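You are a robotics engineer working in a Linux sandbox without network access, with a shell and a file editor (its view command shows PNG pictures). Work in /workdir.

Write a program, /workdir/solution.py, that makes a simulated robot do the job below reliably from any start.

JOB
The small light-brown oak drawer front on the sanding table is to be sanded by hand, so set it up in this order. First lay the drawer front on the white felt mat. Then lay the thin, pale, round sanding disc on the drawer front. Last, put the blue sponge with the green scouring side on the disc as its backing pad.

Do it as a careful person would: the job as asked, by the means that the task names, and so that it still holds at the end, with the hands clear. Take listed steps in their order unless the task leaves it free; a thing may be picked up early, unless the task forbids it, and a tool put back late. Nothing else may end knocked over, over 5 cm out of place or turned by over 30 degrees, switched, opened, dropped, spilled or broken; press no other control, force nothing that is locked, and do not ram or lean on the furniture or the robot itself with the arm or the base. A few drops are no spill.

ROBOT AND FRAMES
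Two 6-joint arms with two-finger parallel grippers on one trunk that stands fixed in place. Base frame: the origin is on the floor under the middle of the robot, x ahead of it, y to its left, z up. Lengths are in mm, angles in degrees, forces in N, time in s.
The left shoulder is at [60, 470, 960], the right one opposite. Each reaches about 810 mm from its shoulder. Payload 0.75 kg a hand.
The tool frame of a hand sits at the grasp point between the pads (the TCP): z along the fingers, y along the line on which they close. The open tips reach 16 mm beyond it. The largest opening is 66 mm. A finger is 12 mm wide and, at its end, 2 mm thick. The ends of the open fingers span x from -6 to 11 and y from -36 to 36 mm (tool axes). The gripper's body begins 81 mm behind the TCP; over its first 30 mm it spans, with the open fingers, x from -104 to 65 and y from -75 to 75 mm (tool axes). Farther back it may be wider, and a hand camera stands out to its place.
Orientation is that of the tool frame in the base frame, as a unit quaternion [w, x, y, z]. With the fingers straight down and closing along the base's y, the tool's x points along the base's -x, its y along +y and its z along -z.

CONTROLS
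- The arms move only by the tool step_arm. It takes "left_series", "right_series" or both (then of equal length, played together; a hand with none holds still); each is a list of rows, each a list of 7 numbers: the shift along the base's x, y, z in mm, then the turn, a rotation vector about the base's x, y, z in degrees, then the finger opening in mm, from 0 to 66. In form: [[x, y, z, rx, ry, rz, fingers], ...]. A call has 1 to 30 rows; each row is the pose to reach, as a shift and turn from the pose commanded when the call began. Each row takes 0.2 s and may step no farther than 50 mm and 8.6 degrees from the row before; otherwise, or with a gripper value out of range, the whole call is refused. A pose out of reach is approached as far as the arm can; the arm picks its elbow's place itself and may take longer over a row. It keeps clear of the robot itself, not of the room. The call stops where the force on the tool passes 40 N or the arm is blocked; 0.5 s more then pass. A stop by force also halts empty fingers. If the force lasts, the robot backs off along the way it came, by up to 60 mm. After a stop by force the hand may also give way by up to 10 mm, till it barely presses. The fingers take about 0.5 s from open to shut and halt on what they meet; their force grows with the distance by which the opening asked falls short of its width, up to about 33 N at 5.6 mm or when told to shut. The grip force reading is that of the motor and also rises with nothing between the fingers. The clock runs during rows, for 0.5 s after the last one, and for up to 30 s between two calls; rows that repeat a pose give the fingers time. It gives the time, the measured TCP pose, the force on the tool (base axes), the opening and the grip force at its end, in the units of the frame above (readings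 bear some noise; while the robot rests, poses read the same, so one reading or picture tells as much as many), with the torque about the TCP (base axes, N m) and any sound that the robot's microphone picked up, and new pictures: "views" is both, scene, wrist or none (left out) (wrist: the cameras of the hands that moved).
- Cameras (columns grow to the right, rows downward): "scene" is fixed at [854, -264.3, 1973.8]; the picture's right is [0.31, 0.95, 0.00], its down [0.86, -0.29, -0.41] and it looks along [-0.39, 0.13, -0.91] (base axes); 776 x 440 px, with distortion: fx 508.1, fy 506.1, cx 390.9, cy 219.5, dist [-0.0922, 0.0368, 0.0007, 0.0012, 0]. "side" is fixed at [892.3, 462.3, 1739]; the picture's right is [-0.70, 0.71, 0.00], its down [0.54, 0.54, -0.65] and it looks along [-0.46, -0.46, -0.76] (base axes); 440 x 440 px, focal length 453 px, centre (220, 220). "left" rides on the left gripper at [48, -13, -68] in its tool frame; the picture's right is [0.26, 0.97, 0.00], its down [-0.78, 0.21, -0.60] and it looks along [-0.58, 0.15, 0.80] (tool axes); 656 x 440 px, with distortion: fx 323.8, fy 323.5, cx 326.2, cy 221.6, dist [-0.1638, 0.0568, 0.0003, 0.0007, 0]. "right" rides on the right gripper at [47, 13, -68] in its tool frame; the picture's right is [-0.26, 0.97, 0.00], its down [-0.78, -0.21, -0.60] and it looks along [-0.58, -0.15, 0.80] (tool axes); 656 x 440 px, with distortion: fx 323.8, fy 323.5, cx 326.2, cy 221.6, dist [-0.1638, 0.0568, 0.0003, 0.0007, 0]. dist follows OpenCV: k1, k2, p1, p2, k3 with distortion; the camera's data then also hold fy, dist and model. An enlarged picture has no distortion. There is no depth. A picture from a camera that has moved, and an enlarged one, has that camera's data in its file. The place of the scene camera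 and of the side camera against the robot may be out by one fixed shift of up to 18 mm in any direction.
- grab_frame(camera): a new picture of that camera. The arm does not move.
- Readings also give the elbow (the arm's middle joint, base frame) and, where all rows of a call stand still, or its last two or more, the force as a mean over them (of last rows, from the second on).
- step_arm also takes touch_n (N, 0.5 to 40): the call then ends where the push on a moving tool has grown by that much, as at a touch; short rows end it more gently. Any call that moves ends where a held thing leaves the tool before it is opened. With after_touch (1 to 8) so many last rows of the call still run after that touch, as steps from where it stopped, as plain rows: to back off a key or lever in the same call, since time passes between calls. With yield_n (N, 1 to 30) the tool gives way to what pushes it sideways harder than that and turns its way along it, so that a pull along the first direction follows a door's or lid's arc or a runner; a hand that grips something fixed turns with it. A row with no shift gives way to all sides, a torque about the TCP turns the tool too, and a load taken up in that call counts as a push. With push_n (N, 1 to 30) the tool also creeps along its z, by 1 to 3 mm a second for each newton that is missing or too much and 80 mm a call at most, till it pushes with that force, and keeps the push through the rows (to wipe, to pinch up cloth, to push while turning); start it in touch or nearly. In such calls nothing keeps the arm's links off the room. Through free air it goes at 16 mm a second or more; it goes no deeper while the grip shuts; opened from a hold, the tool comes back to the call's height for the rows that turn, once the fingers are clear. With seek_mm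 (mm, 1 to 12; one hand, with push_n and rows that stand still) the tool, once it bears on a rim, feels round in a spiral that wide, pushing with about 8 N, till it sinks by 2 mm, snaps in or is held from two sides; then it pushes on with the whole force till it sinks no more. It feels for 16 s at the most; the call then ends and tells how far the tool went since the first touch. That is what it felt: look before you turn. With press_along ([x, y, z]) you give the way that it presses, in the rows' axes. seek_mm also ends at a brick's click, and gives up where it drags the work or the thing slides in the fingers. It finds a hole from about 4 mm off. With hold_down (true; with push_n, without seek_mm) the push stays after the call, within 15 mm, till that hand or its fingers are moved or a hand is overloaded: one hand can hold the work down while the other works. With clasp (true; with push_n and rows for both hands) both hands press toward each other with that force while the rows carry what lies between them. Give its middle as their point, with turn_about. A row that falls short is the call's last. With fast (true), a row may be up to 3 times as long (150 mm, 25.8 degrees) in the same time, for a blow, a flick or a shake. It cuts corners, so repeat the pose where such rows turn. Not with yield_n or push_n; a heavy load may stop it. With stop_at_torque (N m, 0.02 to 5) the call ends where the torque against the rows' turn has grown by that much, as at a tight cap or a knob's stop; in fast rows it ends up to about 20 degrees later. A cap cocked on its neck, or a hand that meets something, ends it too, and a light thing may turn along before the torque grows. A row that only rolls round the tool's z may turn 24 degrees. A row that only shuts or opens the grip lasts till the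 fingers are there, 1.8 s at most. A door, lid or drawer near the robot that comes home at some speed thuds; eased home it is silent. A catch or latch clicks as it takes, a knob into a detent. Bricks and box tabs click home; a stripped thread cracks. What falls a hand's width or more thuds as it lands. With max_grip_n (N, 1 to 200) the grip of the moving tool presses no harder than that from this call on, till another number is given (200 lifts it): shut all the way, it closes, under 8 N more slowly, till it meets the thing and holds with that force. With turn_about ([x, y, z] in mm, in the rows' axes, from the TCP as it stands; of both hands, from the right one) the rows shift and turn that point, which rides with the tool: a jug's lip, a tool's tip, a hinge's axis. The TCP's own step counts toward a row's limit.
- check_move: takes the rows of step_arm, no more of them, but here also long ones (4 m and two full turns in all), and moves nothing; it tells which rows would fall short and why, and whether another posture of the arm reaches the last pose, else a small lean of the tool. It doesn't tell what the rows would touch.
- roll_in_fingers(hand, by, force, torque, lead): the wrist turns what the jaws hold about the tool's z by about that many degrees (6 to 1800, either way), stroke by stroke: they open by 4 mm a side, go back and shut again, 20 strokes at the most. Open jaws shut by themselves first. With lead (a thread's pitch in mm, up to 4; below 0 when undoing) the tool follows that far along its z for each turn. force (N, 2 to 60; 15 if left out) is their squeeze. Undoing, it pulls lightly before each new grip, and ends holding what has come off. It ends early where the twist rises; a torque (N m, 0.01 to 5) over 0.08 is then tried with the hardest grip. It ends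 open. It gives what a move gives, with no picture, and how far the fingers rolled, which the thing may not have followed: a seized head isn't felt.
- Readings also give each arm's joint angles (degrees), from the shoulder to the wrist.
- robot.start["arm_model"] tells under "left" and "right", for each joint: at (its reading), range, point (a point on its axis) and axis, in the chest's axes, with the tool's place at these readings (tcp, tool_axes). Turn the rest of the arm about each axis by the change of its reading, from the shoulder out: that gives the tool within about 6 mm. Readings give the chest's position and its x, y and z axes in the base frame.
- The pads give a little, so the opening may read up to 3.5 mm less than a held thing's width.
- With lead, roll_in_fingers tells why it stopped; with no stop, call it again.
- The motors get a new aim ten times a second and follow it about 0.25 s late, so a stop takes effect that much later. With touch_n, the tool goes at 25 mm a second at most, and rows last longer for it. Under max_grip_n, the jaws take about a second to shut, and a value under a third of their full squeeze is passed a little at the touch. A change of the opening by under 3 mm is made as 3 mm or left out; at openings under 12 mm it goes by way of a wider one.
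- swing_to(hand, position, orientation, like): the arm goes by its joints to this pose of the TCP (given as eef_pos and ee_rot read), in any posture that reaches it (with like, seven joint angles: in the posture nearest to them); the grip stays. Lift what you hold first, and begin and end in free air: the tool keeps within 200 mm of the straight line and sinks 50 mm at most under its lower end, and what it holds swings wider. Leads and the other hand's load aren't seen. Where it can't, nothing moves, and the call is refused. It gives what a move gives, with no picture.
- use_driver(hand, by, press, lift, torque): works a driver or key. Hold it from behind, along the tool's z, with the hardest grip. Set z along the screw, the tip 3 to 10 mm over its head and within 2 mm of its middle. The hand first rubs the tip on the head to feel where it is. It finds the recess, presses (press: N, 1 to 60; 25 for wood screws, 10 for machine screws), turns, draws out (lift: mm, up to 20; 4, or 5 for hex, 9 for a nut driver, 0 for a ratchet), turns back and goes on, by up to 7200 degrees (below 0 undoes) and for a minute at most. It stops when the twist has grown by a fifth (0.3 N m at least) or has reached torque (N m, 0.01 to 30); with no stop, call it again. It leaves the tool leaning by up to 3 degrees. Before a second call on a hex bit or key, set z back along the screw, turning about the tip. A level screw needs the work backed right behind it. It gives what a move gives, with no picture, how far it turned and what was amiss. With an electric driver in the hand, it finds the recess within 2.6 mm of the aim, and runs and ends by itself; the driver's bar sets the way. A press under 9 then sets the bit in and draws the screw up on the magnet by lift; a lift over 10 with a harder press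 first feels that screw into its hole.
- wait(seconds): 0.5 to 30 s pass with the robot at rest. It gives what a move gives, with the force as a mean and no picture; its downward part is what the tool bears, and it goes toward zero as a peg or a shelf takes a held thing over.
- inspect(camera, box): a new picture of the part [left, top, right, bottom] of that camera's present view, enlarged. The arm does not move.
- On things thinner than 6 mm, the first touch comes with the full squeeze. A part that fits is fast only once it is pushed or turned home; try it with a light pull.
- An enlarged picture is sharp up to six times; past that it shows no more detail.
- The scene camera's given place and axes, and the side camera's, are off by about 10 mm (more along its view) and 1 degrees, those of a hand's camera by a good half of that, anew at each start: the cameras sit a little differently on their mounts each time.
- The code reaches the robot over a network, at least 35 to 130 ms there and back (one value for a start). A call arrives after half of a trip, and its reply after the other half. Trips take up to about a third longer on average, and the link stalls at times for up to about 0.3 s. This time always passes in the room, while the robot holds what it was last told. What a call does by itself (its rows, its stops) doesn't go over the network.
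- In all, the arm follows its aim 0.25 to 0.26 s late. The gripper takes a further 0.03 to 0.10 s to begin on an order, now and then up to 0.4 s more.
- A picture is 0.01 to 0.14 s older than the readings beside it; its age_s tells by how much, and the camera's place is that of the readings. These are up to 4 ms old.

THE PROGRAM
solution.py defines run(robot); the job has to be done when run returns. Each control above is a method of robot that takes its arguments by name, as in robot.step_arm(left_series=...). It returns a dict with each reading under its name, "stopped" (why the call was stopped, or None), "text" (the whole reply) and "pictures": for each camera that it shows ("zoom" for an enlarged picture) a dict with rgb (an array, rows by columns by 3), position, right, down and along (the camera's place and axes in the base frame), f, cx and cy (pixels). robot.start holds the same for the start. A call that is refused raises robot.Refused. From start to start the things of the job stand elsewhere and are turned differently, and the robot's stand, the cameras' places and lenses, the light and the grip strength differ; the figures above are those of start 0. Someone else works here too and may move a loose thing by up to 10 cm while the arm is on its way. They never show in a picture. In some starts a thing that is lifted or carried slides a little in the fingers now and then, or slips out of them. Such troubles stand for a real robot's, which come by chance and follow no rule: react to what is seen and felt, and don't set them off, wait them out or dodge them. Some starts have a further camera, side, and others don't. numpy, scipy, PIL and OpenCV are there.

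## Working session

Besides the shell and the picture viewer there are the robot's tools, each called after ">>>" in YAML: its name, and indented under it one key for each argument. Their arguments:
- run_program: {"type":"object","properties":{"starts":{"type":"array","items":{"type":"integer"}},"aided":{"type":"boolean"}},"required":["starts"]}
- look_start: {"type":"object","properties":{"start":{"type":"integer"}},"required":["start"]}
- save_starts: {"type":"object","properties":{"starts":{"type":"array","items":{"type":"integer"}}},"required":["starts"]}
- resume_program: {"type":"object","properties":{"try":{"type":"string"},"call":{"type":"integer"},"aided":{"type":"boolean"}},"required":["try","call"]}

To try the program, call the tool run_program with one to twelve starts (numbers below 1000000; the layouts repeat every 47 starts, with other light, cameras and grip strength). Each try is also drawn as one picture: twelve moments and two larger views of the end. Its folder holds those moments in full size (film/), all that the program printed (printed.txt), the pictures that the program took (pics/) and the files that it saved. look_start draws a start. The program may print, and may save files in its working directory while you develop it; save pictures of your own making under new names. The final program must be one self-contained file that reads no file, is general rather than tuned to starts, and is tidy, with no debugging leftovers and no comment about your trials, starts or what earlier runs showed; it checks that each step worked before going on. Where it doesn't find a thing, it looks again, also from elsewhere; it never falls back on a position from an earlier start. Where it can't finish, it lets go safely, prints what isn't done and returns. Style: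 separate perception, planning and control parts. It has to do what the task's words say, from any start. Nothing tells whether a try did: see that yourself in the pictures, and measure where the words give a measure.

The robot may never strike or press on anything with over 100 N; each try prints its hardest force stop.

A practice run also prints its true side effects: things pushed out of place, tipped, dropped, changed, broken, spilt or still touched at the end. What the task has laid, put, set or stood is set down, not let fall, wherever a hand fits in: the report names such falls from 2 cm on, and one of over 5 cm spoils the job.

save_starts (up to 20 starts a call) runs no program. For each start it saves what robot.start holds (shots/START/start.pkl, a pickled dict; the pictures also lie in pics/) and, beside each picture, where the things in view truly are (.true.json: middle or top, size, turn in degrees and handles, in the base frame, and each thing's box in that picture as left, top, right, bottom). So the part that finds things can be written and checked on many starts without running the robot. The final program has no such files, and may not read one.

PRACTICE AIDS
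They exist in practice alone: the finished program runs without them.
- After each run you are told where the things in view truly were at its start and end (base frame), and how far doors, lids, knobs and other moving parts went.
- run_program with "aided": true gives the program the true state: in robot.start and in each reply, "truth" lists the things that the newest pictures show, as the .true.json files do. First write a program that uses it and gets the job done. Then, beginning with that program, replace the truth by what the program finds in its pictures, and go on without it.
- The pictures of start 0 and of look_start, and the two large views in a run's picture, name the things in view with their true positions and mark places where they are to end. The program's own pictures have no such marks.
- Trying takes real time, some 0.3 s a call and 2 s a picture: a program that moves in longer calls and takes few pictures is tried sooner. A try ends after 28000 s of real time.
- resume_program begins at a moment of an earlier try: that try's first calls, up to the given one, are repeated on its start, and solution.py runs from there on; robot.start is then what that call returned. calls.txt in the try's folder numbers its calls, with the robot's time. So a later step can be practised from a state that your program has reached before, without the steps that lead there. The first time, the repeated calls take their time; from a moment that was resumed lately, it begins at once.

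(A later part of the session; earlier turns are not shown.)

>>> run_program:
  starts: [46,4734,4735,4736,4737,4738,4739,4740,4741,4742,4743,4745]

```text
start 46: the program ran to its end; ended at 150 s after 150 calls; force stops 0; side effects: none; picture: runs/039_start46/film.png
truly, at the start (base frame, mm): oak drawer front middle [565.0, -357.0, 930.0], turned 27.0 degrees; clean filter mat middle [510.0, -115.0, 924.0], turned -90.0 degrees; new P240 sanding disc middle [506.0, 184.0, 921.0], turned 180.0 degrees; sponge middle [619.0, 402.0, 936.0]
truly, at the end (base frame, mm): oak drawer front middle [511.0, -112.0, 936.0], turned 0.0 degrees; clean filter mat middle [509.0, -114.0, 923.0], turned -90.0 degrees; new P240 sanding disc middle [511.0, -113.0, 948.0], turned 114.0 degrees; sponge middle [510.0, -109.0, 965.0]
truly, parts that move: fan filter louvre turns from 0 (shut) to 80 (open) degrees: -0 at the start, -0 to -0 on the way, -0 at the end; sander switch slides from 0 (shut) to 10 (open) mm: 0 at the start, 0 to 0 on the way, 0 at the end
Done.

start 4734: the program ran to its end; ended at 172 s after 168 calls; force stops 0; side effects: none; picture: runs/039_start4734/film.png
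truly, at the start (base frame, mm): oak drawer front middle [546.0, -314.0, 930.0], turned -45.0 degrees; clean filter mat middle [510.0, -65.0, 924.0], turned -90.0 degrees; new P240 sanding disc middle [597.0, 121.0, 921.0], turned -113.0 degrees; sponge middle [495.0, 348.0, 936.0]
truly, at the end (base frame, mm): oak drawer front middle [510.0, -64.0, 936.0], turned 1.0 degrees; clean filter mat middle [510.0, -65.0, 923.0], turned -90.0 degrees; new P240 sanding disc middle [509.0, -71.0, 945.0], turned 172.0 degrees; sponge middle [507.0, -65.0, 962.0]
truly, parts that move: fan filter louvre turns from 0 (shut) to 80 (open) degrees: -0 at the start, -0 to -0 on the way, -0 at the end
Setback: the front isn't where it was
Done.

start 4735: the program ran to its end; ended at 154 s after 153 calls; force stops 0; side effects: none; picture: runs/039_start4735/film.png
truly, at the start (base frame, mm): oak drawer front middle [556.0, -370.0, 930.0], turned 37.0 degrees; clean filter mat middle [510.0, -115.0, 924.0], turned -90.0 degrees; new P240 sanding disc middle [507.0, 140.0, 921.0], turned -83.0 degrees; sponge middle [572.0, 310.0, 936.0]
truly, at the end (base frame, mm): oak drawer front middle [510.0, -115.0, 936.0], turned -1.0 degrees; clean filter mat middle [509.0, -114.0, 923.0], turned -90.0 degrees; new P240 sanding disc middle [506.0, -117.0, 948.0], turned -152.0 degrees; sponge middle [505.0, -117.0, 965.0]
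truly, parts that move: fan filter louvre turns from 0 (shut) to 80 (open) degrees: -0 at the start, -0 to -0 on the way, -0 at the end; sander switch slides from 0 (shut) to 10 (open) mm: 0 at the start, 0 to 0 on the way, 0 at the end
Done.

start 4736: the program ran to its end; ended at 172 s after 174 calls; force stops 0; side effects: none; picture: runs/039_start4736/film.png
truly, at the start (base frame, mm): oak drawer front middle [561.0, -359.0, 930.0], turned -31.0 degrees; clean filter mat middle [510.0, -115.0, 924.0], turned -90.0 degrees; new P240 sanding disc middle [539.0, 55.0, 921.0], turned -86.0 degrees; sponge middle [512.0, 326.0, 936.0]
truly, at the end (base frame, mm): oak drawer front middle [510.0, -117.0, 936.0], turned 0.0 degrees; clean filter mat middle [510.0, -114.0, 923.0], turned -90.0 degrees; new P240 sanding disc middle [505.0, -118.0, 947.0], turned -161.0 degrees; sponge middle [505.0, -119.0, 965.0]
truly, parts that move: fan filter louvre turns from 0 (shut) to 80 (open) degrees: -0 at the start, -0 to -0 on the way, -0 at the end; sander switch slides from 0 (shut) to 10 (open) mm: 0 at the start, 0 to 0 on the way, 0 at the end
Setback: the front isn't where it was
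Done.

start 4737: the program ran to its end; ended at 155 s after 154 calls; force stops 0; side effects: none; picture: runs/039_start4737/film.png
truly, at the start (base frame, mm): oak drawer front middle [535.0, -334.0, 930.0], turned 169.0 degrees; clean filter mat middle [460.0, -115.0, 924.0], turned -90.0 degrees; new P240 sanding disc middle [479.0, 173.0, 921.0], turned 54.0 degrees; sponge middle [561.0, 397.0, 936.0]
truly, at the end (base frame, mm): oak drawer front middle [460.0, -117.0, 936.0], turned 180.0 degrees; clean filter mat middle [460.0, -114.0, 923.0], turned -90.0 degrees; new P240 sanding disc middle [457.0, -109.0, 945.0], turned -20.0 degrees; sponge middle [458.0, -114.0, 962.0]
truly, parts that move: fan filter louvre turns from 0 (shut) to 80 (open) degrees: -0 at the start, -0 to -0 on the way, -0 at the end; sander switch slides from 0 (shut) to 10 (open) mm: 0 at the start, 0 to 0 on the way, 0 at the end
Done.

start 4738: the program ran to its end; ended at 174 s after 174 calls; force stops 0; side effects: none; picture: runs/039_start4738/film.png
truly, at the start (base frame, mm): oak drawer front middle [616.0, -287.0, 930.0], turned -165.0 degrees; clean filter mat middle [560.0, -65.0, 924.0], turned -90.0 degrees; new P240 sanding disc middle [646.0, 172.0, 921.0], turned -166.0 degrees; sponge middle [586.0, 380.0, 936.0]
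truly, at the end (base frame, mm): oak drawer front middle [562.0, -65.0, 936.0], turned 179.0 degrees; clean filter mat middle [559.0, -64.0, 923.0], turned -90.0 degrees; new P240 sanding disc middle [561.0, -66.0, 948.0], turned 124.0 degrees; sponge middle [556.0, -62.0, 965.0]
truly, parts that move: fan filter louvre turns from 0 (shut) to 80 (open) degrees: -0 at the start, -0 to -0 on the way, -0 at the end; sander switch slides from 0 (shut) to 10 (open) mm: 0 at the start, 0 to 0 on the way, 0 at the end
Done.

start 4739: the program ran to its end; ended at 167 s after 164 calls; force stops 0; side effects: none; picture: runs/039_start4739/film.png
truly, at the start (base frame, mm): oak drawer front middle [556.0, -326.0, 930.0], turned -152.0 degrees; clean filter mat middle [510.0, -65.0, 924.0], turned -90.0 degrees; new P240 sanding disc middle [538.0, 95.0, 921.0], turned -90.0 degrees; sponge middle [580.0, 236.0, 936.0]
truly, at the end (base frame, mm): oak drawer front middle [510.0, -70.0, 936.0], turned 178.0 degrees; clean filter mat middle [510.0, -65.0, 923.0], turned -90.0 degrees; new P240 sanding disc middle [507.0, -69.0, 947.0], turned -163.0 degrees; sponge middle [506.0, -70.0, 965.0]
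truly, parts that move: fan filter louvre turns from 0 (shut) to 80 (open) degrees: -0 at the start, -0 to -0 on the way, -0 at the end; sander switch slides from 0 (shut) to 10 (open) mm: 0 at the start, 0 to 0 on the way, 0 at the end
Done.

start 4740: the program ran to its end; ended at 186 s after 187 calls; force stops 0; side effects: none; picture: runs/039_start4740/film.png
truly, at the start (base frame, mm): oak drawer front middle [607.0, -303.0, 930.0], turned 160.0 degrees; clean filter mat middle [560.0, -65.0, 924.0], turned -90.0 degrees; new P240 sanding disc middle [655.0, 183.0, 921.0], turned 148.0 degrees; sponge middle [667.0, 336.0, 936.0]
truly, at the end (base frame, mm): oak drawer front middle [559.0, -70.0, 936.0], turned 179.0 degrees; clean filter mat middle [559.0, -64.0, 923.0], turned -90.0 degrees; new P240 sanding disc middle [554.0, -71.0, 947.0], turned 77.0 degrees; sponge middle [551.0, -66.0, 965.0]
truly, parts that move: fan filter louvre turns from 0 (shut) to 80 (open) degrees: -0 at the start, -0 to -0 on the way, -0 at the end; sander switch slides from 0 (shut) to 10 (open) mm: 0 at the start, 0 to 0 on the way, 0 at the end
Done.

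start 4741: the program ran to its end; ended at 169 s after 176 calls; force stops 0; side effects: none; picture: runs/039_start4741/film.png
truly, at the start (base frame, mm): oak drawer front middle [570.0, -263.0, 930.0], turned 91.0 degrees; clean filter mat middle [510.0, -15.0, 924.0], turned -90.0 degrees; new P240 sanding disc middle [578.0, 158.0, 921.0], turned 88.0 degrees; sponge middle [482.0, 319.0, 936.0]; emergency stop middle [688.0, -841.0, 870.0], slid to 0.0 (shut 0.0, open 6.0); zone selector middle [670.0, -876.0, 859.0], turned to 0.0 degrees (shut 0.0, open 90.0); vacuum selector middle [628.0, -937.0, 855.0], turned to 0.0 degrees (shut 0.0, open 60.0); yellow reset button middle [650.0, -909.0, 853.0], slid to -0.0 (shut 0.0, open 4.0)
truly, at the end (base frame, mm): oak drawer front middle [509.0, -11.0, 936.0], turned -179.0 degrees; clean filter mat middle [510.0, -15.0, 923.0], turned -90.0 degrees; new P240 sanding disc middle [508.0, -11.0, 947.0], turned 19.0 degrees; sponge middle [510.0, -11.0, 965.0]
truly, parts that move: emergency stop slides from 0 (shut) to 6 (open) mm: 0 at the start, 0 to 0 on the way, 0 at the end; zone selector turns from 0 (shut) to 90 (open) degrees: 0 at the start, 0 to 0 on the way, 0 at the end; vacuum selector turns from 0 (shut) to 60 (open) degrees: 0 at the start, 0 to 0 on the way, 0 at the end; yellow reset button slides from 0 (shut) to 4 (open) mm: -0 at the start, -0 to -0 on the way, -0 at the end; fan filter louvre turns from 0 (shut) to 80 (open) degrees: -0 at the start, -0 to -0 on the way, -0 at the end
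Setback: the fingers missed the drawer front's rim
Done.

start 4742: the program ran to its end; ended at 203 s after 192 calls; force stops 0; side effects: none; picture: runs/039_start4742/film.png
truly, at the start (base frame, mm): oak drawer front middle [617.0, -310.0, 930.0], turned 167.0 degrees; clean filter mat middle [560.0, -65.0, 924.0], turned -90.0 degrees; new P240 sanding disc middle [570.0, 86.0, 921.0], turned -90.0 degrees; sponge middle [557.0, 326.0, 936.0]
truly, at the end (base frame, mm): oak drawer front middle [562.0, -66.0, 936.0], turned 179.0 degrees; clean filter mat middle [560.0, -64.0, 923.0], turned -90.0 degrees; new P240 sanding disc middle [563.0, -66.0, 948.0], turned -161.0 degrees; sponge middle [563.0, -62.0, 965.0]
truly, parts that move: fan filter louvre turns from 0 (shut) to 80 (open) degrees: -0 at the start, -0 to -0 on the way, -0 at the end
Setback: the front isn't where it was
Done.

start 4743: the program ran to its end; ended at 162 s after 159 calls; force stops 0; side effects: none; picture: runs/039_start4743/film.png
truly, at the start (base frame, mm): oak drawer front middle [506.0, -312.0, 930.0], turned 170.0 degrees; clean filter mat middle [460.0, -65.0, 924.0], turned -90.0 degrees; new P240 sanding disc middle [491.0, 143.0, 921.0], turned -85.0 degrees; sponge middle [465.0, 311.0, 936.0]; emergency stop middle [638.0, -891.0, 870.0], slid to 0.0 (shut 0.0, open 6.0); zone selector middle [620.0, -926.0, 859.0], turned to 0.0 degrees (shut 0.0, open 90.0); yellow reset button middle [600.0, -959.0, 853.0], slid to -0.0 (shut 0.0, open 4.0); vacuum selector middle [578.0, -987.0, 855.0], turned to 0.0 degrees (shut 0.0, open 60.0); red stop button middle [560.0, -1018.0, 849.0], slid to -0.0 (shut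 0.0, open 4.0)
truly, at the end (base frame, mm): oak drawer front middle [463.0, -68.0, 936.0], turned 179.0 degrees; clean filter mat middle [460.0, -65.0, 923.0], turned -90.0 degrees; new P240 sanding disc middle [463.0, -69.0, 947.0], turned -155.0 degrees; sponge middle [460.0, -65.0, 965.0]
truly, parts that move: emergency stop slides from 0 (shut) to 6 (open) mm: 0 at the start, 0 to 0 on the way, 0 at the end; zone selector turns from 0 (shut) to 90 (open) degrees: 0 at the start, 0 to 0 on the way, 0 at the end; yellow reset button slides from 0 (shut) to 4 (open) mm: -0 at the start, -0 to -0 on the way, -0 at the end; vacuum selector turns from 0 (shut) to 60 (open) degrees: 0 at the start, 0 to 0 on the way, 0 at the end; red stop button slides from 0 (shut) to 4 (open) mm: -0 at the start, -0 to -0 on the way, -0 at the end; fan filter louvre turns from 0 (shut) to 80 (open) degrees: -0 at the start, -0 to -0 on the way, -0 at the end
Setback: the front isn't where it was
Done.

start 4745: the program ran to its end; ended at 170 s after 181 calls; force stops 0; side effects: none; picture: runs/039_start4745/film.png
truly, at the start (base frame, mm): oak drawer front middle [595.0, -289.0, 930.0], turned -24.0 degrees; clean filter mat middle [510.0, -65.0, 924.0], turned -90.0 degrees; new P240 sanding disc middle [520.0, 142.0, 921.0], turned 137.0 degrees; sponge middle [533.0, 370.0, 936.0]; emergency stop middle [688.0, -891.0, 870.0], slid to 0.0 (shut 0.0, open 6.0)
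truly, at the end (base frame, mm): oak drawer front middle [509.0, -63.0, 936.0], turned 0.0 degrees; clean filter mat middle [510.0, -65.0, 923.0], turned -90.0 degrees; new P240 sanding disc middle [507.0, -61.0, 947.0], turned 69.0 degrees; sponge middle [508.0, -65.0, 965.0]
truly, parts that move: emergency stop slides from 0 (shut) to 6 (open) mm: 0 at the start, 0 to 0 on the way, 0 at the end; fan filter louvre turns from 0 (shut) to 80 (open) degrees: -0 at the start, -0 to -0 on the way, -0 at the end; sander switch slides from 0 (shut) to 10 (open) mm: 0 at the start, 0 to 0 on the way, 0 at the end
Setback: the front isn't where it was
Done.
```

```bash
cd /workdir; md5sum solution.py src/work.py; wc solution.py; ls runs | tail -15; python -c "import ast;ast.parse(open('solution.py').read())"
```

```text
60bf17ed432527aa89352b10ecf251d2  solution.py
60bf17ed432527aa89352b10ecf251d2  src/work.py
 1465  8321 70900 solution.py
038_start27
038_start31
038_start8
039_start46
039_start4734
039_start4735
039_start4736
039_start4737
039_start4738
039_start4739
039_start4740
039_start4741
039_start4742
039_start4743
039_start4745
```

View /workdir/runs/039_start46/film.png

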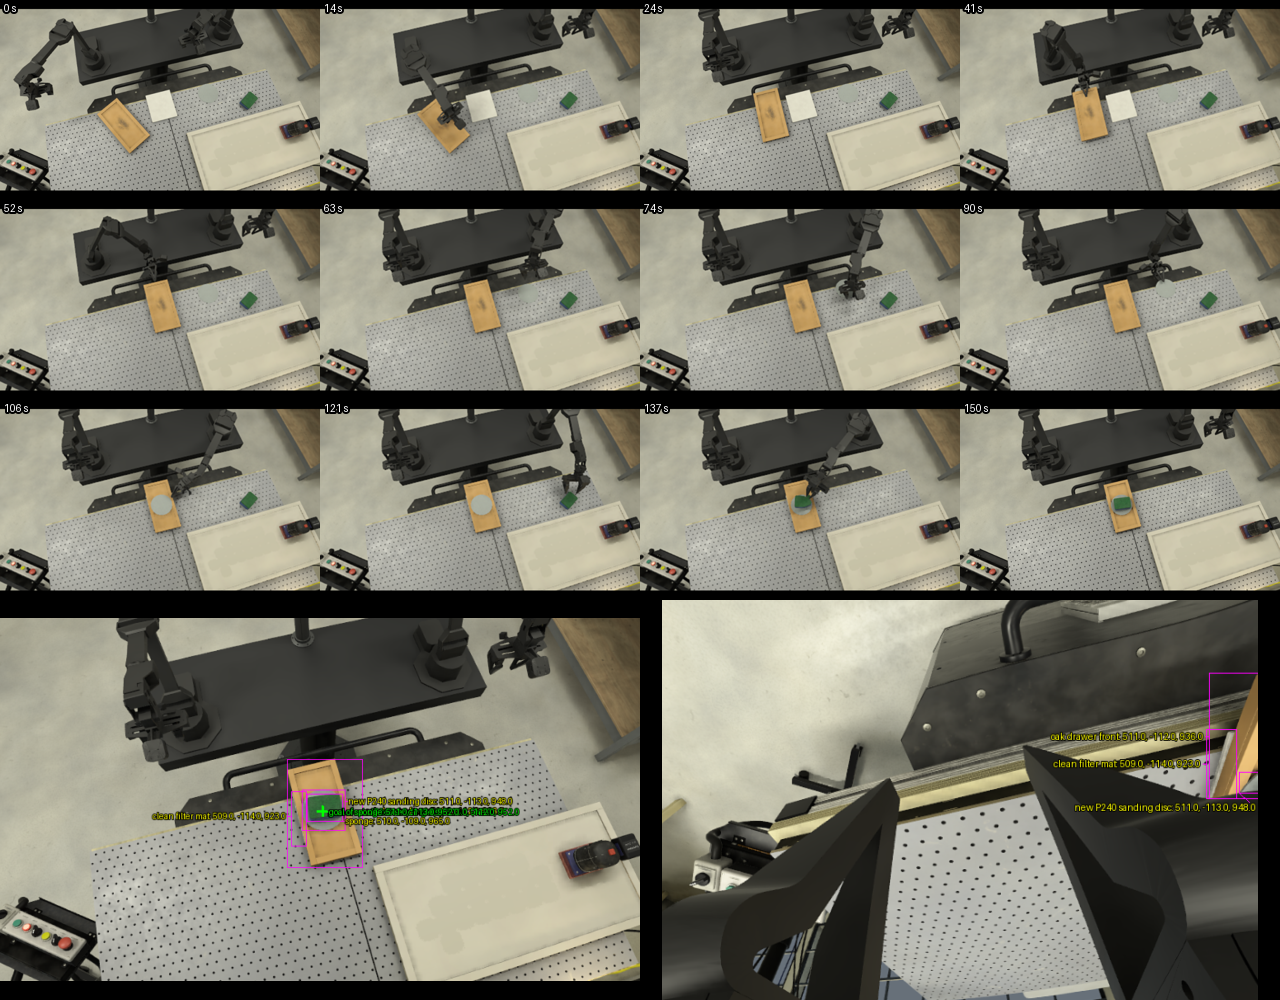

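>>> run_program:
  starts: [9400,9403,9406,9409,9412,9415,9418,9421,9424,9427,9430,9433]

```text
start 9400: the program ran to its end; ended at 190 s after 177 calls; force stops 1, the hardest at 40 N; side effects: none; picture: runs/040_start9400/film.png
truly, at the start (base frame, mm): oak drawer front middle [552.0, -208.0, 930.0], turned 8.0 degrees; clean filter mat middle [510.0, 35.0, 924.0], turned -90.0 degrees; new P240 sanding disc middle [615.0, 207.0, 921.0], turned -77.0 degrees; sponge middle [554.0, 353.0, 936.0]; emergency stop middle [688.0, -791.0, 870.0], slid to 0.0 (shut 0.0, open 6.0); zone selector middle [670.0, -826.0, 859.0], turned to 0.0 degrees (shut 0.0, open 90.0); vacuum selector middle [628.0, -887.0, 855.0], turned to 0.0 degrees (shut 0.0, open 60.0); yellow reset button middle [650.0, -859.0, 853.0], slid to -0.0 (shut 0.0, open 4.0); red stop button middle [610.0, -918.0, 849.0], slid to -0.0 (shut 0.0, open 4.0)
truly, at the end (base frame, mm): oak drawer front middle [537.0, 25.0, 936.0], turned 5.0 degrees; clean filter mat middle [504.0, 36.0, 923.0], turned -90.0 degrees; new P240 sanding disc middle [538.0, 25.0, 948.0], turned -140.0 degrees; sponge middle [540.0, 22.0, 965.0]
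truly, parts that move: emergency stop slides from 0 (shut) to 6 (open) mm: 0 at the start, 0 to 0 on the way, 0 at the end; zone selector turns from 0 (shut) to 90 (open) degrees: 0 at the start, 0 to 0 on the way, 0 at the end; vacuum selector turns from 0 (shut) to 60 (open) degrees: 0 at the start, 0 to 0 on the way, 0 at the end; yellow reset button slides from 0 (shut) to 4 (open) mm: -0 at the start, -0 to -0 on the way, -0 at the end; red stop button slides from 0 (shut) to 4 (open) mm: -0 at the start, -0 to -0 on the way, -0 at the end; fan filter louvre turns from 0 (shut) to 80 (open) degrees: -0 at the start, -0 to -0 on the way, -0 at the end; sander switch slides from 0 (shut) to 10 (open) mm: 0 at the start, 0 to 0 on the way, 0 at the end
Setback: the fingers missed the drawer front's rim
Setback: the right hand stopped in row 1 (right hand): the force on the tool passed its limit at 40 N (the readings are from after the stop)
Done.

start 9403: the program ran to its end; ended at 149 s after 150 calls; force stops 0; side effects: none; picture: runs/040_start9403/film.png
truly, at the start (base frame, mm): oak drawer front middle [497.0, -231.0, 930.0], turned 179.0 degrees; clean filter mat middle [460.0, -15.0, 924.0], turned -90.0 degrees; new P240 sanding disc middle [537.0, 225.0, 921.0], turned -136.0 degrees; sponge middle [509.0, 515.0, 936.0]
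truly, at the end (base frame, mm): oak drawer front middle [460.0, -15.0, 936.0], turned 180.0 degrees; clean filter mat middle [460.0, -15.0, 923.0], turned -90.0 degrees; new P240 sanding disc middle [458.0, -15.0, 947.0], turned 156.0 degrees; sponge middle [456.0, -14.0, 965.0]
truly, parts that move: fan filter louvre turns from 0 (shut) to 80 (open) degrees: -0 at the start, -0 to -0 on the way, -0 at the end; sander switch slides from 0 (shut) to 10 (open) mm: 0 at the start, 0 to 0 on the way, 0 at the end
Done.

start 9406: the program ran to its end; ended at 160 s after 163 calls; force stops 0; side effects: none; picture: runs/040_start9406/film.png
truly, at the start (base frame, mm): oak drawer front middle [575.0, -312.0, 930.0], turned -36.0 degrees; clean filter mat middle [510.0, -65.0, 924.0], turned -90.0 degrees; new P240 sanding disc middle [526.0, 206.0, 921.0], turned 107.0 degrees; sponge middle [497.0, 373.0, 936.0]; emergency stop middle [688.0, -891.0, 870.0], slid to 0.0 (shut 0.0, open 6.0)
truly, at the end (base frame, mm): oak drawer front middle [511.0, -69.0, 936.0], turned -2.0 degrees; clean filter mat middle [510.0, -64.0, 923.0], turned -90.0 degrees; new P240 sanding disc middle [510.0, -67.0, 947.0], turned 34.0 degrees; sponge middle [510.0, -63.0, 965.0]
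truly, parts that move: emergency stop slides from 0 (shut) to 6 (open) mm: 0 at the start, 0 to 0 on the way, 0 at the end; fan filter louvre turns from 0 (shut) to 80 (open) degrees: -0 at the start, -0 to -0 on the way, -0 at the end
Setback: the front isn't where it was
Done.

start 9409: the program ran to its end; ended at 173 s after 175 calls; force stops 0; side effects: none; picture: runs/040_start9409/film.png
truly, at the start (base frame, mm): oak drawer front middle [574.0, -212.0, 930.0], turned 92.0 degrees; clean filter mat middle [510.0, 35.0, 924.0], turned -90.0 degrees; new P240 sanding disc middle [622.0, 203.0, 921.0], turned 92.0 degrees; sponge middle [558.0, 434.0, 936.0]; emergency stop middle [688.0, -791.0, 870.0], slid to 0.0 (shut 0.0, open 6.0); zone selector middle [670.0, -826.0, 859.0], turned to 0.0 degrees (shut 0.0, open 90.0); vacuum selector middle [628.0, -887.0, 855.0], turned to 0.0 degrees (shut 0.0, open 60.0); yellow reset button middle [651.0, -859.0, 853.0], slid to -0.0 (shut 0.0, open 4.0); red stop button middle [610.0, -918.0, 849.0], slid to -0.0 (shut 0.0, open 4.0)
truly, at the end (base frame, mm): oak drawer front middle [507.0, 29.0, 936.0], turned 178.0 degrees; clean filter mat middle [510.0, 35.0, 923.0], turned -90.0 degrees; new P240 sanding disc middle [504.0, 28.0, 947.0], turned 25.0 degrees; sponge middle [500.0, 28.0, 965.0]
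truly, parts that move: emergency stop slides from 0 (shut) to 6 (open) mm: 0 at the start, 0 to 0 on the way, 0 at the end; zone selector turns from 0 (shut) to 90 (open) degrees: 0 at the start, 0 to 0 on the way, 0 at the end; vacuum selector turns from 0 (shut) to 60 (open) degrees: 0 at the start, 0 to 0 on the way, 0 at the end; yellow reset button slides from 0 (shut) to 4 (open) mm: -0 at the start, -0 to -0 on the way, -0 at the end; red stop button slides from 0 (shut) to 4 (open) mm: -0 at the start, -0 to -0 on the way, -0 at the end; fan filter louvre turns from 0 (shut) to 80 (open) degrees: -0 at the start, -0 to -0 on the way, -0 at the end; sander switch slides from 0 (shut) to 10 (open) mm: 0 at the start, 0 to 0 on the way, 0 at the end
Done.

start 9412: the program ran to its end; ended at 157 s after 152 calls; force stops 0; side effects: none; picture: runs/040_start9412/film.png
truly, at the start (base frame, mm): oak drawer front middle [503.0, -261.0, 930.0], turned 29.0 degrees; clean filter mat middle [460.0, -15.0, 924.0], turned -90.0 degrees; new P240 sanding disc middle [465.0, 205.0, 921.0], turned -159.0 degrees; sponge middle [532.0, 494.0, 936.0]
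truly, at the end (base frame, mm): oak drawer front middle [461.0, -11.0, 936.0], turned 1.0 degrees; clean filter mat middle [460.0, -15.0, 923.0], turned -90.0 degrees; new P240 sanding disc middle [460.0, -12.0, 947.0], turned 129.0 degrees; sponge middle [461.0, -14.0, 965.0]
truly, parts that move: sander switch slides from 0 (shut) to 10 (open) mm: 0 at the start, 0 to 0 on the way, 0 at the end
Done.

start 9415: the program ran to its end; ended at 148 s after 155 calls; force stops 0; side effects: none; picture: runs/040_start9415/film.png
truly, at the start (base frame, mm): oak drawer front middle [547.0, -249.0, 930.0], turned 11.0 degrees; clean filter mat middle [510.0, -15.0, 924.0], turned -90.0 degrees; new P240 sanding disc middle [545.0, 271.0, 921.0], turned 116.0 degrees; sponge middle [535.0, 466.0, 936.0]; emergency stop middle [688.0, -841.0, 870.0], slid to 0.0 (shut 0.0, open 6.0); zone selector middle [670.0, -876.0, 859.0], turned to 0.0 degrees (shut 0.0, open 90.0); yellow reset button middle [650.0, -909.0, 853.0], slid to -0.0 (shut 0.0, open 4.0); vacuum selector middle [628.0, -937.0, 855.0], turned to 0.0 degrees (shut 0.0, open 60.0)
truly, at the end (base frame, mm): oak drawer front middle [511.0, -19.0, 936.0], turned -1.0 degrees; clean filter mat middle [510.0, -15.0, 923.0], turned -90.0 degrees; new P240 sanding disc middle [511.0, -18.0, 947.0], turned 46.0 degrees; sponge middle [508.0, -18.0, 965.0]
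truly, parts that move: emergency stop slides from 0 (shut) to 6 (open) mm: 0 at the start, 0 to 0 on the way, 0 at the end; zone selector turns from 0 (shut) to 90 (open) degrees: 0 at the start, 0 to 0 on the way, 0 at the end; yellow reset button slides from 0 (shut) to 4 (open) mm: -0 at the start, -0 to -0 on the way, -0 at the end; vacuum selector turns from 0 (shut) to 60 (open) degrees: 0 at the start, 0 to 0 on the way, 0 at the end; fan filter louvre turns from 0 (shut) to 80 (open) degrees: -0 at the start, -0 to -0 on the way, -0 at the end; sander switch slides from 0 (shut) to 10 (open) mm: 0 at the start, 0 to 0 on the way, 0 at the end
Done.

start 9418: the program ran to its end; ended at 150 s after 153 calls; force stops 0; side effects: none; picture: runs/040_start9418/film.png
truly, at the start (base frame, mm): oak drawer front middle [529.0, -255.0, 930.0], turned 20.0 degrees; clean filter mat middle [460.0, -15.0, 924.0], turned -90.0 degrees; new P240 sanding disc middle [481.0, 239.0, 921.0], turned -99.0 degrees; sponge middle [571.0, 442.0, 936.0]; emergency stop middle [638.0, -841.0, 870.0], slid to 0.0 (shut 0.0, open 6.0); vacuum selector middle [578.0, -937.0, 855.0], turned to 0.0 degrees (shut 0.0, open 60.0)
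truly, at the end (base frame, mm): oak drawer front middle [462.0, -17.0, 936.0], turned -1.0 degrees; clean filter mat middle [460.0, -15.0, 923.0], turned -90.0 degrees; new P240 sanding disc middle [461.0, -16.0, 948.0], turned -169.0 degrees; sponge middle [458.0, -14.0, 965.0]
truly, parts that move: emergency stop slides from 0 (shut) to 6 (open) mm: 0 at the start, 0 to 0 on the way, 0 at the end; vacuum selector turns from 0 (shut) to 60 (open) degrees: 0 at the start, 0 to 0 on the way, 0 at the end; sander switch slides from 0 (shut) to 10 (open) mm: 0 at the start, 0 to 0 on the way, 0 at the end
Done.

start 9421: the program ran to its end; ended at 170 s after 170 calls; force stops 0; side effects: none; picture: runs/040_start9421/film.png
truly, at the start (base frame, mm): oak drawer front middle [553.0, -326.0, 930.0], turned -143.0 degrees; clean filter mat middle [510.0, -65.0, 924.0], turned -90.0 degrees; new P240 sanding disc middle [602.0, 129.0, 921.0], turned 49.0 degrees; sponge middle [491.0, 407.0, 936.0]
truly, at the end (base frame, mm): oak drawer front middle [510.0, -63.0, 936.0], turned 180.0 degrees; clean filter mat middle [510.0, -64.0, 923.0], turned -90.0 degrees; new P240 sanding disc middle [510.0, -61.0, 948.0], turned -27.0 degrees; sponge middle [509.0, -57.0, 965.0]
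truly, parts that move: fan filter louvre turns from 0 (shut) to 80 (open) degrees: -0 at the start, -0 to -0 on the way, -0 at the end; sander switch slides from 0 (shut) to 10 (open) mm: 0 at the start, 0 to 0 on the way, 0 at the end
Setback: the front isn't where it was
Done.

start 9424: the program ran to its end; ended at 197 s after 191 calls; force stops 0; side effects: none; picture: runs/040_start9424/film.png
truly, at the start (base frame, mm): oak drawer front middle [551.0, -311.0, 930.0], turned 27.0 degrees; clean filter mat middle [510.0, -65.0, 924.0], turned -90.0 degrees; new P240 sanding disc middle [530.0, 108.0, 921.0], turned -80.0 degrees; sponge middle [654.0, 299.0, 936.0]
truly, at the end (base frame, mm): oak drawer front middle [510.0, -65.0, 936.0], turned 0.0 degrees; clean filter mat middle [510.0, -65.0, 923.0], turned -90.0 degrees; new P240 sanding disc middle [507.0, -66.0, 947.0], turned -152.0 degrees; sponge middle [507.0, -68.0, 965.0]
truly, parts that move: fan filter louvre turns from 0 (shut) to 80 (open) degrees: -0 at the start, -0 to -0 on the way, -0 at the end
Setback: the front isn't where it was
Done.

start 9427: the program ran to its end; ended at 158 s after 139 calls; force stops 0; side effects: none; picture: runs/040_start9427/film.png
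truly, at the start (base frame, mm): oak drawer front middle [507.0, -333.0, 930.0], turned -20.0 degrees; clean filter mat middle [460.0, -115.0, 924.0], turned -90.0 degrees; new P240 sanding disc middle [564.0, 78.0, 921.0], turned 70.0 degrees; sponge middle [522.0, 364.0, 936.0]
truly, at the end (base frame, mm): oak drawer front middle [461.0, -115.0, 937.0], turned -1.0 degrees; clean filter mat middle [459.0, -115.0, 923.0], turned -90.0 degrees; new P240 sanding disc middle [463.0, -116.0, 948.0], turned -1.0 degrees; sponge middle [462.0, -116.0, 965.0]
truly, parts that move: fan filter louvre turns from 0 (shut) to 80 (open) degrees: -0 at the start, -0 to -0 on the way, -0 at the end; sander switch slides from 0 (shut) to 10 (open) mm: 0 at the start, 0 to 0 on the way, 0 at the end
Done.

start 9430: the program ran to its end; ended at 152 s after 144 calls; force stops 0; side effects: none; picture: runs/040_start9430/film.png
truly, at the start (base frame, mm): oak drawer front middle [556.0, -316.0, 930.0], turned 179.0 degrees; clean filter mat middle [510.0, -65.0, 924.0], turned -90.0 degrees; new P240 sanding disc middle [516.0, 130.0, 921.0], turned 26.0 degrees; sponge middle [650.0, 245.0, 936.0]
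truly, at the end (base frame, mm): oak drawer front middle [511.0, -69.0, 936.0], turned 179.0 degrees; clean filter mat middle [510.0, -65.0, 923.0], turned -90.0 degrees; new P240 sanding disc middle [507.0, -68.0, 947.0], turned -45.0 degrees; sponge middle [501.0, -64.0, 965.0]
truly, parts that move: fan filter louvre turns from 0 (shut) to 80 (open) degrees: -0 at the start, -0 to -0 on the way, -0 at the end; sander switch slides from 0 (shut) to 10 (open) mm: 0 at the start, 0 to 0 on the way, 0 at the end
Done.

start 9433: the program ran to its end; ended at 166 s after 171 calls; force stops 0; side effects: none; picture: runs/040_start9433/film.png
truly, at the start (base frame, mm): oak drawer front middle [577.0, -296.0, 930.0], turned 8.0 degrees; clean filter mat middle [510.0, -65.0, 924.0], turned -90.0 degrees; new P240 sanding disc middle [526.0, 167.0, 921.0], turned 97.0 degrees; sponge middle [526.0, 337.0, 936.0]
truly, at the end (base frame, mm): oak drawer front middle [509.0, -67.0, 936.0], turned -1.0 degrees; clean filter mat middle [510.0, -65.0, 923.0], turned -90.0 degrees; new P240 sanding disc middle [509.0, -67.0, 947.0], turned 29.0 degrees; sponge middle [507.0, -65.0, 965.0]
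truly, parts that move: fan filter louvre turns from 0 (shut) to 80 (open) degrees: -0 at the start, -0 to -0 on the way, -0 at the end; sander switch slides from 0 (shut) to 10 (open) mm: 0 at the start, 0 to 0 on the way, 0 at the end
Setback: the disc isn't where it was
Done.
```

View /workdir/runs/040_start9400/film.png

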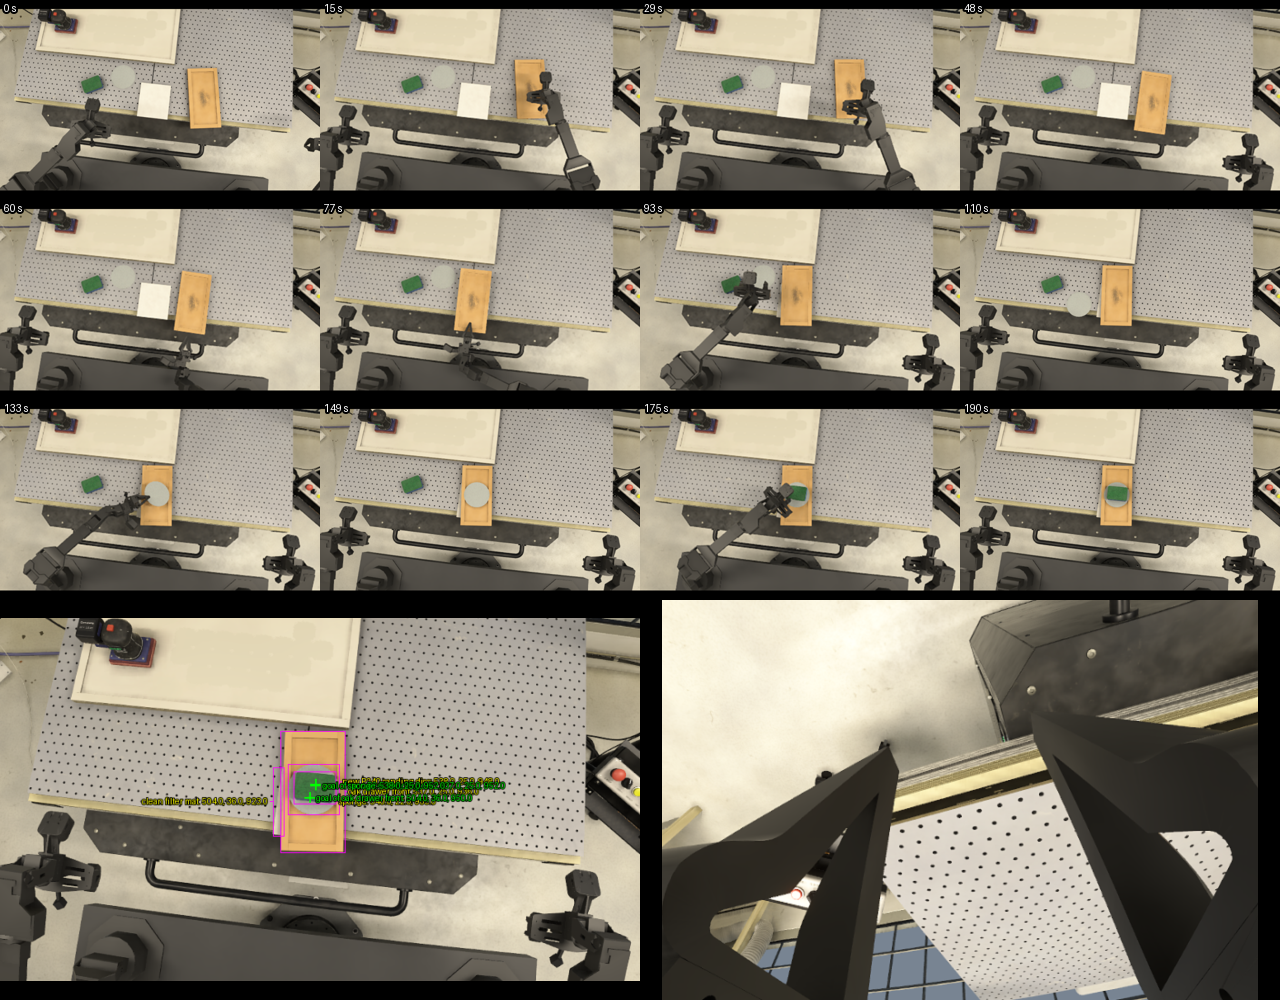

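```bash
cd /workdir; cat runs/040_start9400/printed.txt; cut -c1-260 runs/040_start9400/calls.txt | sed -n 1,100p; ls runs/040_start9400 runs/040_start9400/pics | head -120
```

```text
Setback: the fingers missed the drawer front's rim
Setback: the right hand stopped in row 1 (right hand): the force on the tool passed its limit at 40 N (the readings are from after the stop)
Done.
1 1.6 s swing_to
2 3.0 s swing_to
3 3.2 s grab_frame
4 3.8 s inspect
5 4.1 s inspect
6 4.3 s inspect
7 4.6 s inspect
8 6.4 s swing_to
9 7.6 s step_arm
10 7.8 s grab_frame
11 9.6 s step_arm
12 10.7 s swing_to
13 10.8 s grab_frame
14 12.4 s step_arm
15 12.6 s grab_frame
16 12.8 s inspect
17 13.9 s step_arm
18 15.4 s step_arm
19 16.6 s step_arm
20 17.9 s step_arm
21 19.3 s step_arm
22 20.8 s step_arm
23 22.6 s swing_to
24 22.7 s grab_frame
25 23.0 s inspect
26 23.3 s inspect
27 23.5 s inspect
28 23.8 s inspect
29 25.5 s swing_to
30 27.0 s step_arm
31 27.1 s grab_frame
32 28.9 s step_arm
33 30.0 s swing_to
34 30.1 s grab_frame
35 31.9 s step_arm
36 32.0 s grab_frame
37 32.3 s inspect
38 33.6 s step_arm
39 35.0 s step_arm
40 36.3 s step_arm
41 36.4 s inspect
42 41.9 s step_arm
43 43.1 s step_arm
44 44.6 s step_arm
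45 45.8 s step_arm
46 47.7 s swing_to
47 47.8 s grab_frame
48 48.1 s inspect
49 48.4 s inspect
50 48.6 s inspect
51 48.8 s inspect
52 50.1 s step_arm
53 54.1 s swing_to
54 54.2 s grab_frame
55 55.6 s step_arm
56 55.7 s grab_frame
57 58.8 s step_arm
58 60.2 s step_arm
59 61.1 s step_arm
60 61.3 s inspect
61 63.2 s step_arm
62 64.6 s step_arm
63 64.7 s inspect
64 66.4 s step_arm
65 67.6 s step_arm
66 68.5 s step_arm
67 68.6 s inspect
68 70.1 s step_arm
69 70.2 s inspect
70 71.7 s step_arm
71 71.8 s inspect
72 73.3 s step_arm
73 73.4 s inspect
74 74.5 s step_arm
75 75.7 s step_arm
76 76.8 s step_arm
77 78.0 s step_arm
78 80.3 s step_arm
79 81.7 s step_arm
80 86.2 s swing_to
81 86.3 s grab_frame
82 86.6 s inspect
83 86.9 s inspect
84 87.1 s inspect
85 87.2 s inspect
86 87.4 s inspect
87 87.6 s inspect
88 87.9 s inspect
89 89.7 s swing_to
90 90.9 s step_arm
91 91.0 s grab_frame
92 93.3 s swing_to
93 93.4 s grab_frame
94 95.0 s step_arm
95 95.2 s grab_frame
96 95.5 s inspect
97 96.9 s step_arm
98 99.1 s step_arm
99 100.1 s step_arm
100 101.5 s step_arm
runs/040_start9400:
calls.txt
film
film.png
pics
printed.txt
solution.py

runs/040_start9400/pics:
000_left.json
000_left.png
000_right.json
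000_right.png
000_scene.json
000_scene.png
000_side.json
000_side.png
003_scene.json
003_scene.png
004_zoom.json
004_zoom.png
005_zoom.json
005_zoom.png
006_zoom.json
006_zoom.png
007_zoom.json
007_zoom.png
010_right.json
010_right.png
014_right.json
014_right.png
016_right.json
016_right.png
017_zoom.json
017_zoom.png
027_scene.json
027_scene.png
028_zoom.json
028_zoom.png
029_zoom.json
029_zoom.png
030_zoom.json
030_zoom.png
031_zoom.json
031_zoom.png
034_right.json
034_right.png
038_right.json
038_right.png
040_right.json
040_right.png
041_zoom.json
041_zoom.png
046_zoom.json
046_zoom.png
054_scene.json
054_scene.png
055_zoom.json
055_zoom.png
056_zoom.json
056_zoom.png
057_zoom.json
057_zoom.png
058_zoom.json
058_zoom.png
062_right.json
062_right.png
064_right.json
064_right.png
069_zoom.json
069_zoom.png
072_zoom.json
072_zoom.png
077_zoom.json
077_zoom.png
079_zoom.json
079_zoom.png
082_zoom.json
082_zoom.png
084_zoom.json
084_zoom.png
094_scene.json
094_scene.png
095_zoom.json
095_zoom.png
096_zoom.json
096_zoom.png
097_zoom.json
097_zoom.png
098_zoom.json
098_zoom.png
099_zoom.json
099_zoom.png
100_zoom.json
100_zoom.png
101_zoom.json
101_zoom.png
104_left.json
104_left.png
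107_left.json
107_left.png
109_left.json
109_left.png
110_zoom.json
110_zoom.png
121_scene.json
121_scene.png
122_zoom.json
122_zoom.png
123_zoom.json
123_zoom.png
124_zoom.json
124_zoom.png
125_zoom.json
125_zoom.png
126_zoom.json
126_zoom.png
127_zoom.json
127_zoom.png
128_zoom.json
```

```bash
cd /workdir; grep -n "^def \|^class \|    def " solution.py; ls runs/040_start9400/film
```

```text
32:def turn(vector):
37:def turn_of(matrix):
42:def yawed(angle):
46:def wrapped(angle, period=360):
50:def bearing(vector):
54:def norm(vector):
59:class Frame:
65:    def yaw(self):
68:    def point(self, local):
71:    def local(self, points):
74:    def shifted(self, shift):
77:    def at_height(self, height):
80:    def carried(self, before, after):
84:    def way_to(self, other, step, turn_step=5):
93:class Thing(Frame):
98:    def size(self):
102:    def top(self):
105:    def gap(self, points):
113:    def gap_to(self, other):
116:    def stray_from(self, other):
121:    def outline(self):
128:def local_outline(name):
161:class View:
169:    def of(cls, picture):
174:    def lens(self):
179:    def moved(self, shift, angles=(0, 0, 0)):
182:    def project(self, points):
193:    def rays(self, pixels):
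198:    def on_table(self, rays):
203:    def colours(self, points):
208:    def shows(self, points):
213:def level_grid(area, height, step):
218:def round_kernel(size):
222:def find_holes(view, area):
243:def fit_camera(prior, view, rays, points):
264:def snap_to_holes(prior, view, rays, stages):
275:def settle_on_holes(view, rays):
282:def grow_on_holes(prior, rays):
303:def register_scene_camera(picture):
319:def register_hand_camera(prior, spread, landmarks):
337:def likeness(name, colours, white):
342:    def ramp(value, low, high):
354:def edge_profiles(view, thing, offsets):
366:def edge_evidence(view, thing):
372:def edge_offsets(view, thing, reach):
385:def fit_outline(view, thing):
401:def slid_guesses(thing):
407:def rough_places(view, name, covers):
429:def at_rest(thing, others):
436:def propped(thing, front):
445:def find_thing(view, name, others, enlarge=None):
463:def locate_camera_on_hand(view, opening):
474:    def drawn(candidate):
479:    def grey(pixels, blur):
495:        def misses(c):
526:class Setback(Exception):
530:def leaning(heading, lean):
535:def sideways(side, heading, dip=0.0):
540:def ahead_of(frame):
545:def lift_of_tips(lean):
551:class Arm:
557:    def signs(self):
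561:    def postures(self, frame):
573:    def posture_near(self, frame, joints):
577:    def frame_at(self, joints):
584:    def above(self, frame, height):
591:    def strain(self, frames, flipped=False):
600:def ground_height(points, things):
609:def clearance(frames, opening, things):
620:def room_below(frame, held, others):
626:def crowding(stages, others):
632:def others_than(world, *names):
636:def best_of(options, purpose):
644:def lookout(frame, thing):
650:def stand_off(grip, bite):
655:def can_take_by_faces(arm, grip, bite, others):
662:def steps_done(world, slack):
673:def front_goal(world):
680:def facing_inward(front):
684:def front_grip(front, bite):
691:def front_bite(arm, world):
701:def plan_front_drag(arm, world):
723:def plan_front_carry(arm, world, front, grip):
732:def disc_grip(disc):
737:def sweep_frames(places, heading, lean):
742:def sweep_cost(arm, frames, opening, others):
751:def disc_rakes(arm, disc, others):
767:def disc_nudges(arm, disc, others):
782:def plan_disc_pull(arm, world):
789:def plan_disc_push(arm, world):
802:def disc_hover(offset, place, front, heading, dip):
809:def disc_release(frame, front):
814:def plan_disc_carry(arm, world, grip):
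834:def corner_grip(sponge, corner, lean):
841:def plan_sponge_grips(arm, world):
845:    def cost_of(frame):
867:def plan_sponge_way(world, grip, setting):
894:class Calibration:
897:    def __init__(self, side, mount, table_origin):
901:    def forget(self):
904:    def arm(self, errors):
907:    def camera_holder(self, readings, errors):
911:    def expected(self, view, readings):
916:    def add(self, view, readings):
921:        def misses(errors):
931:class Hand:
934:    def __init__(self, robot, side, table_origin):
945:    def arm(self):
949:    def joints(self):
953:    def frame(self):
957:    def holding(self):
960:    def note(self, reply):
967:    def command_for(self, joints):
971:    def learn_leads(self, directions, moved):
981:    def accept(self, reply, command):
993:    def send(self, commands, finger_step=WIDE_OPEN):
1011:    def follow(self, frames, step=20, start=None):
1030:    def approach(self, frame, tolerance=3.0, step=20):
1039:    def reach(self, frame, tolerance=3.0, step=20):
1044:    def lower(self, height):
1049:    def sweep(self, start, end, depth):
1059:    def set_fingers(self, opening):
1063:    def ease_fingers(self, opening, finger_step=WIDE_OPEN):
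1069:    def withdraw(self, opening, frame, finger_step=WIDE_OPEN):
1077:    def swing(self, joints):
1083:    def travel(self, frame, flipped=False):
1095:    def park(self):
1101:    def take_picture(self):
1104:    def find_bearings(self, world):
1113:    def look(self, world):
1117:    def calibrate(self, world, y):
1133:    def sees_in_place(self, world, name):
1138:    def search(self, world, name):
1149:class Overhead:
1152:    def __init__(self, robot):
1157:    def table_origin(self):
1161:    def refresh(self):
1167:    def enlarge(self, thing):
1176:    def confirm(self, expected, wide=False):
1183:    def find(self, name, others):
1195:class Job:
1198:    def __init__(self, robot):
1207:    def survey(self):
1220:    def recall(self, name, front):
1227:    def search(self, name, found):
1236:    def look_over_table(self):
1248:    def check_in_place(self, hand, name, tolerance=5):
1254:    def sight_held(self, hand, thing, grip):
1259:    def watch(self, name, held):
1272:    def close_in(self, hand, name, aim, height):
1280:    def take_by_faces(self, hand, name, grip, bite, opening, aside):
1297:    def lay_front(self):
1306:    def drag_front(self):
1323:    def carry_front(self, bite):
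1354:    def lay_disc(self):
1367:    def pull_disc(self):
1375:    def push_disc(self, hand):
1383:    def carry_disc(self):
1412:    def put_sponge(self):
1442:    def work(self):
1463:def run(robot):
00_0s.png
01_15s.png
02_29s.png
03_48s.png
04_60s.png
05_77s.png
06_93s.png
07_110s.png
08_133s.png
09_149s.png
10_175s.png
11_190s.png
```

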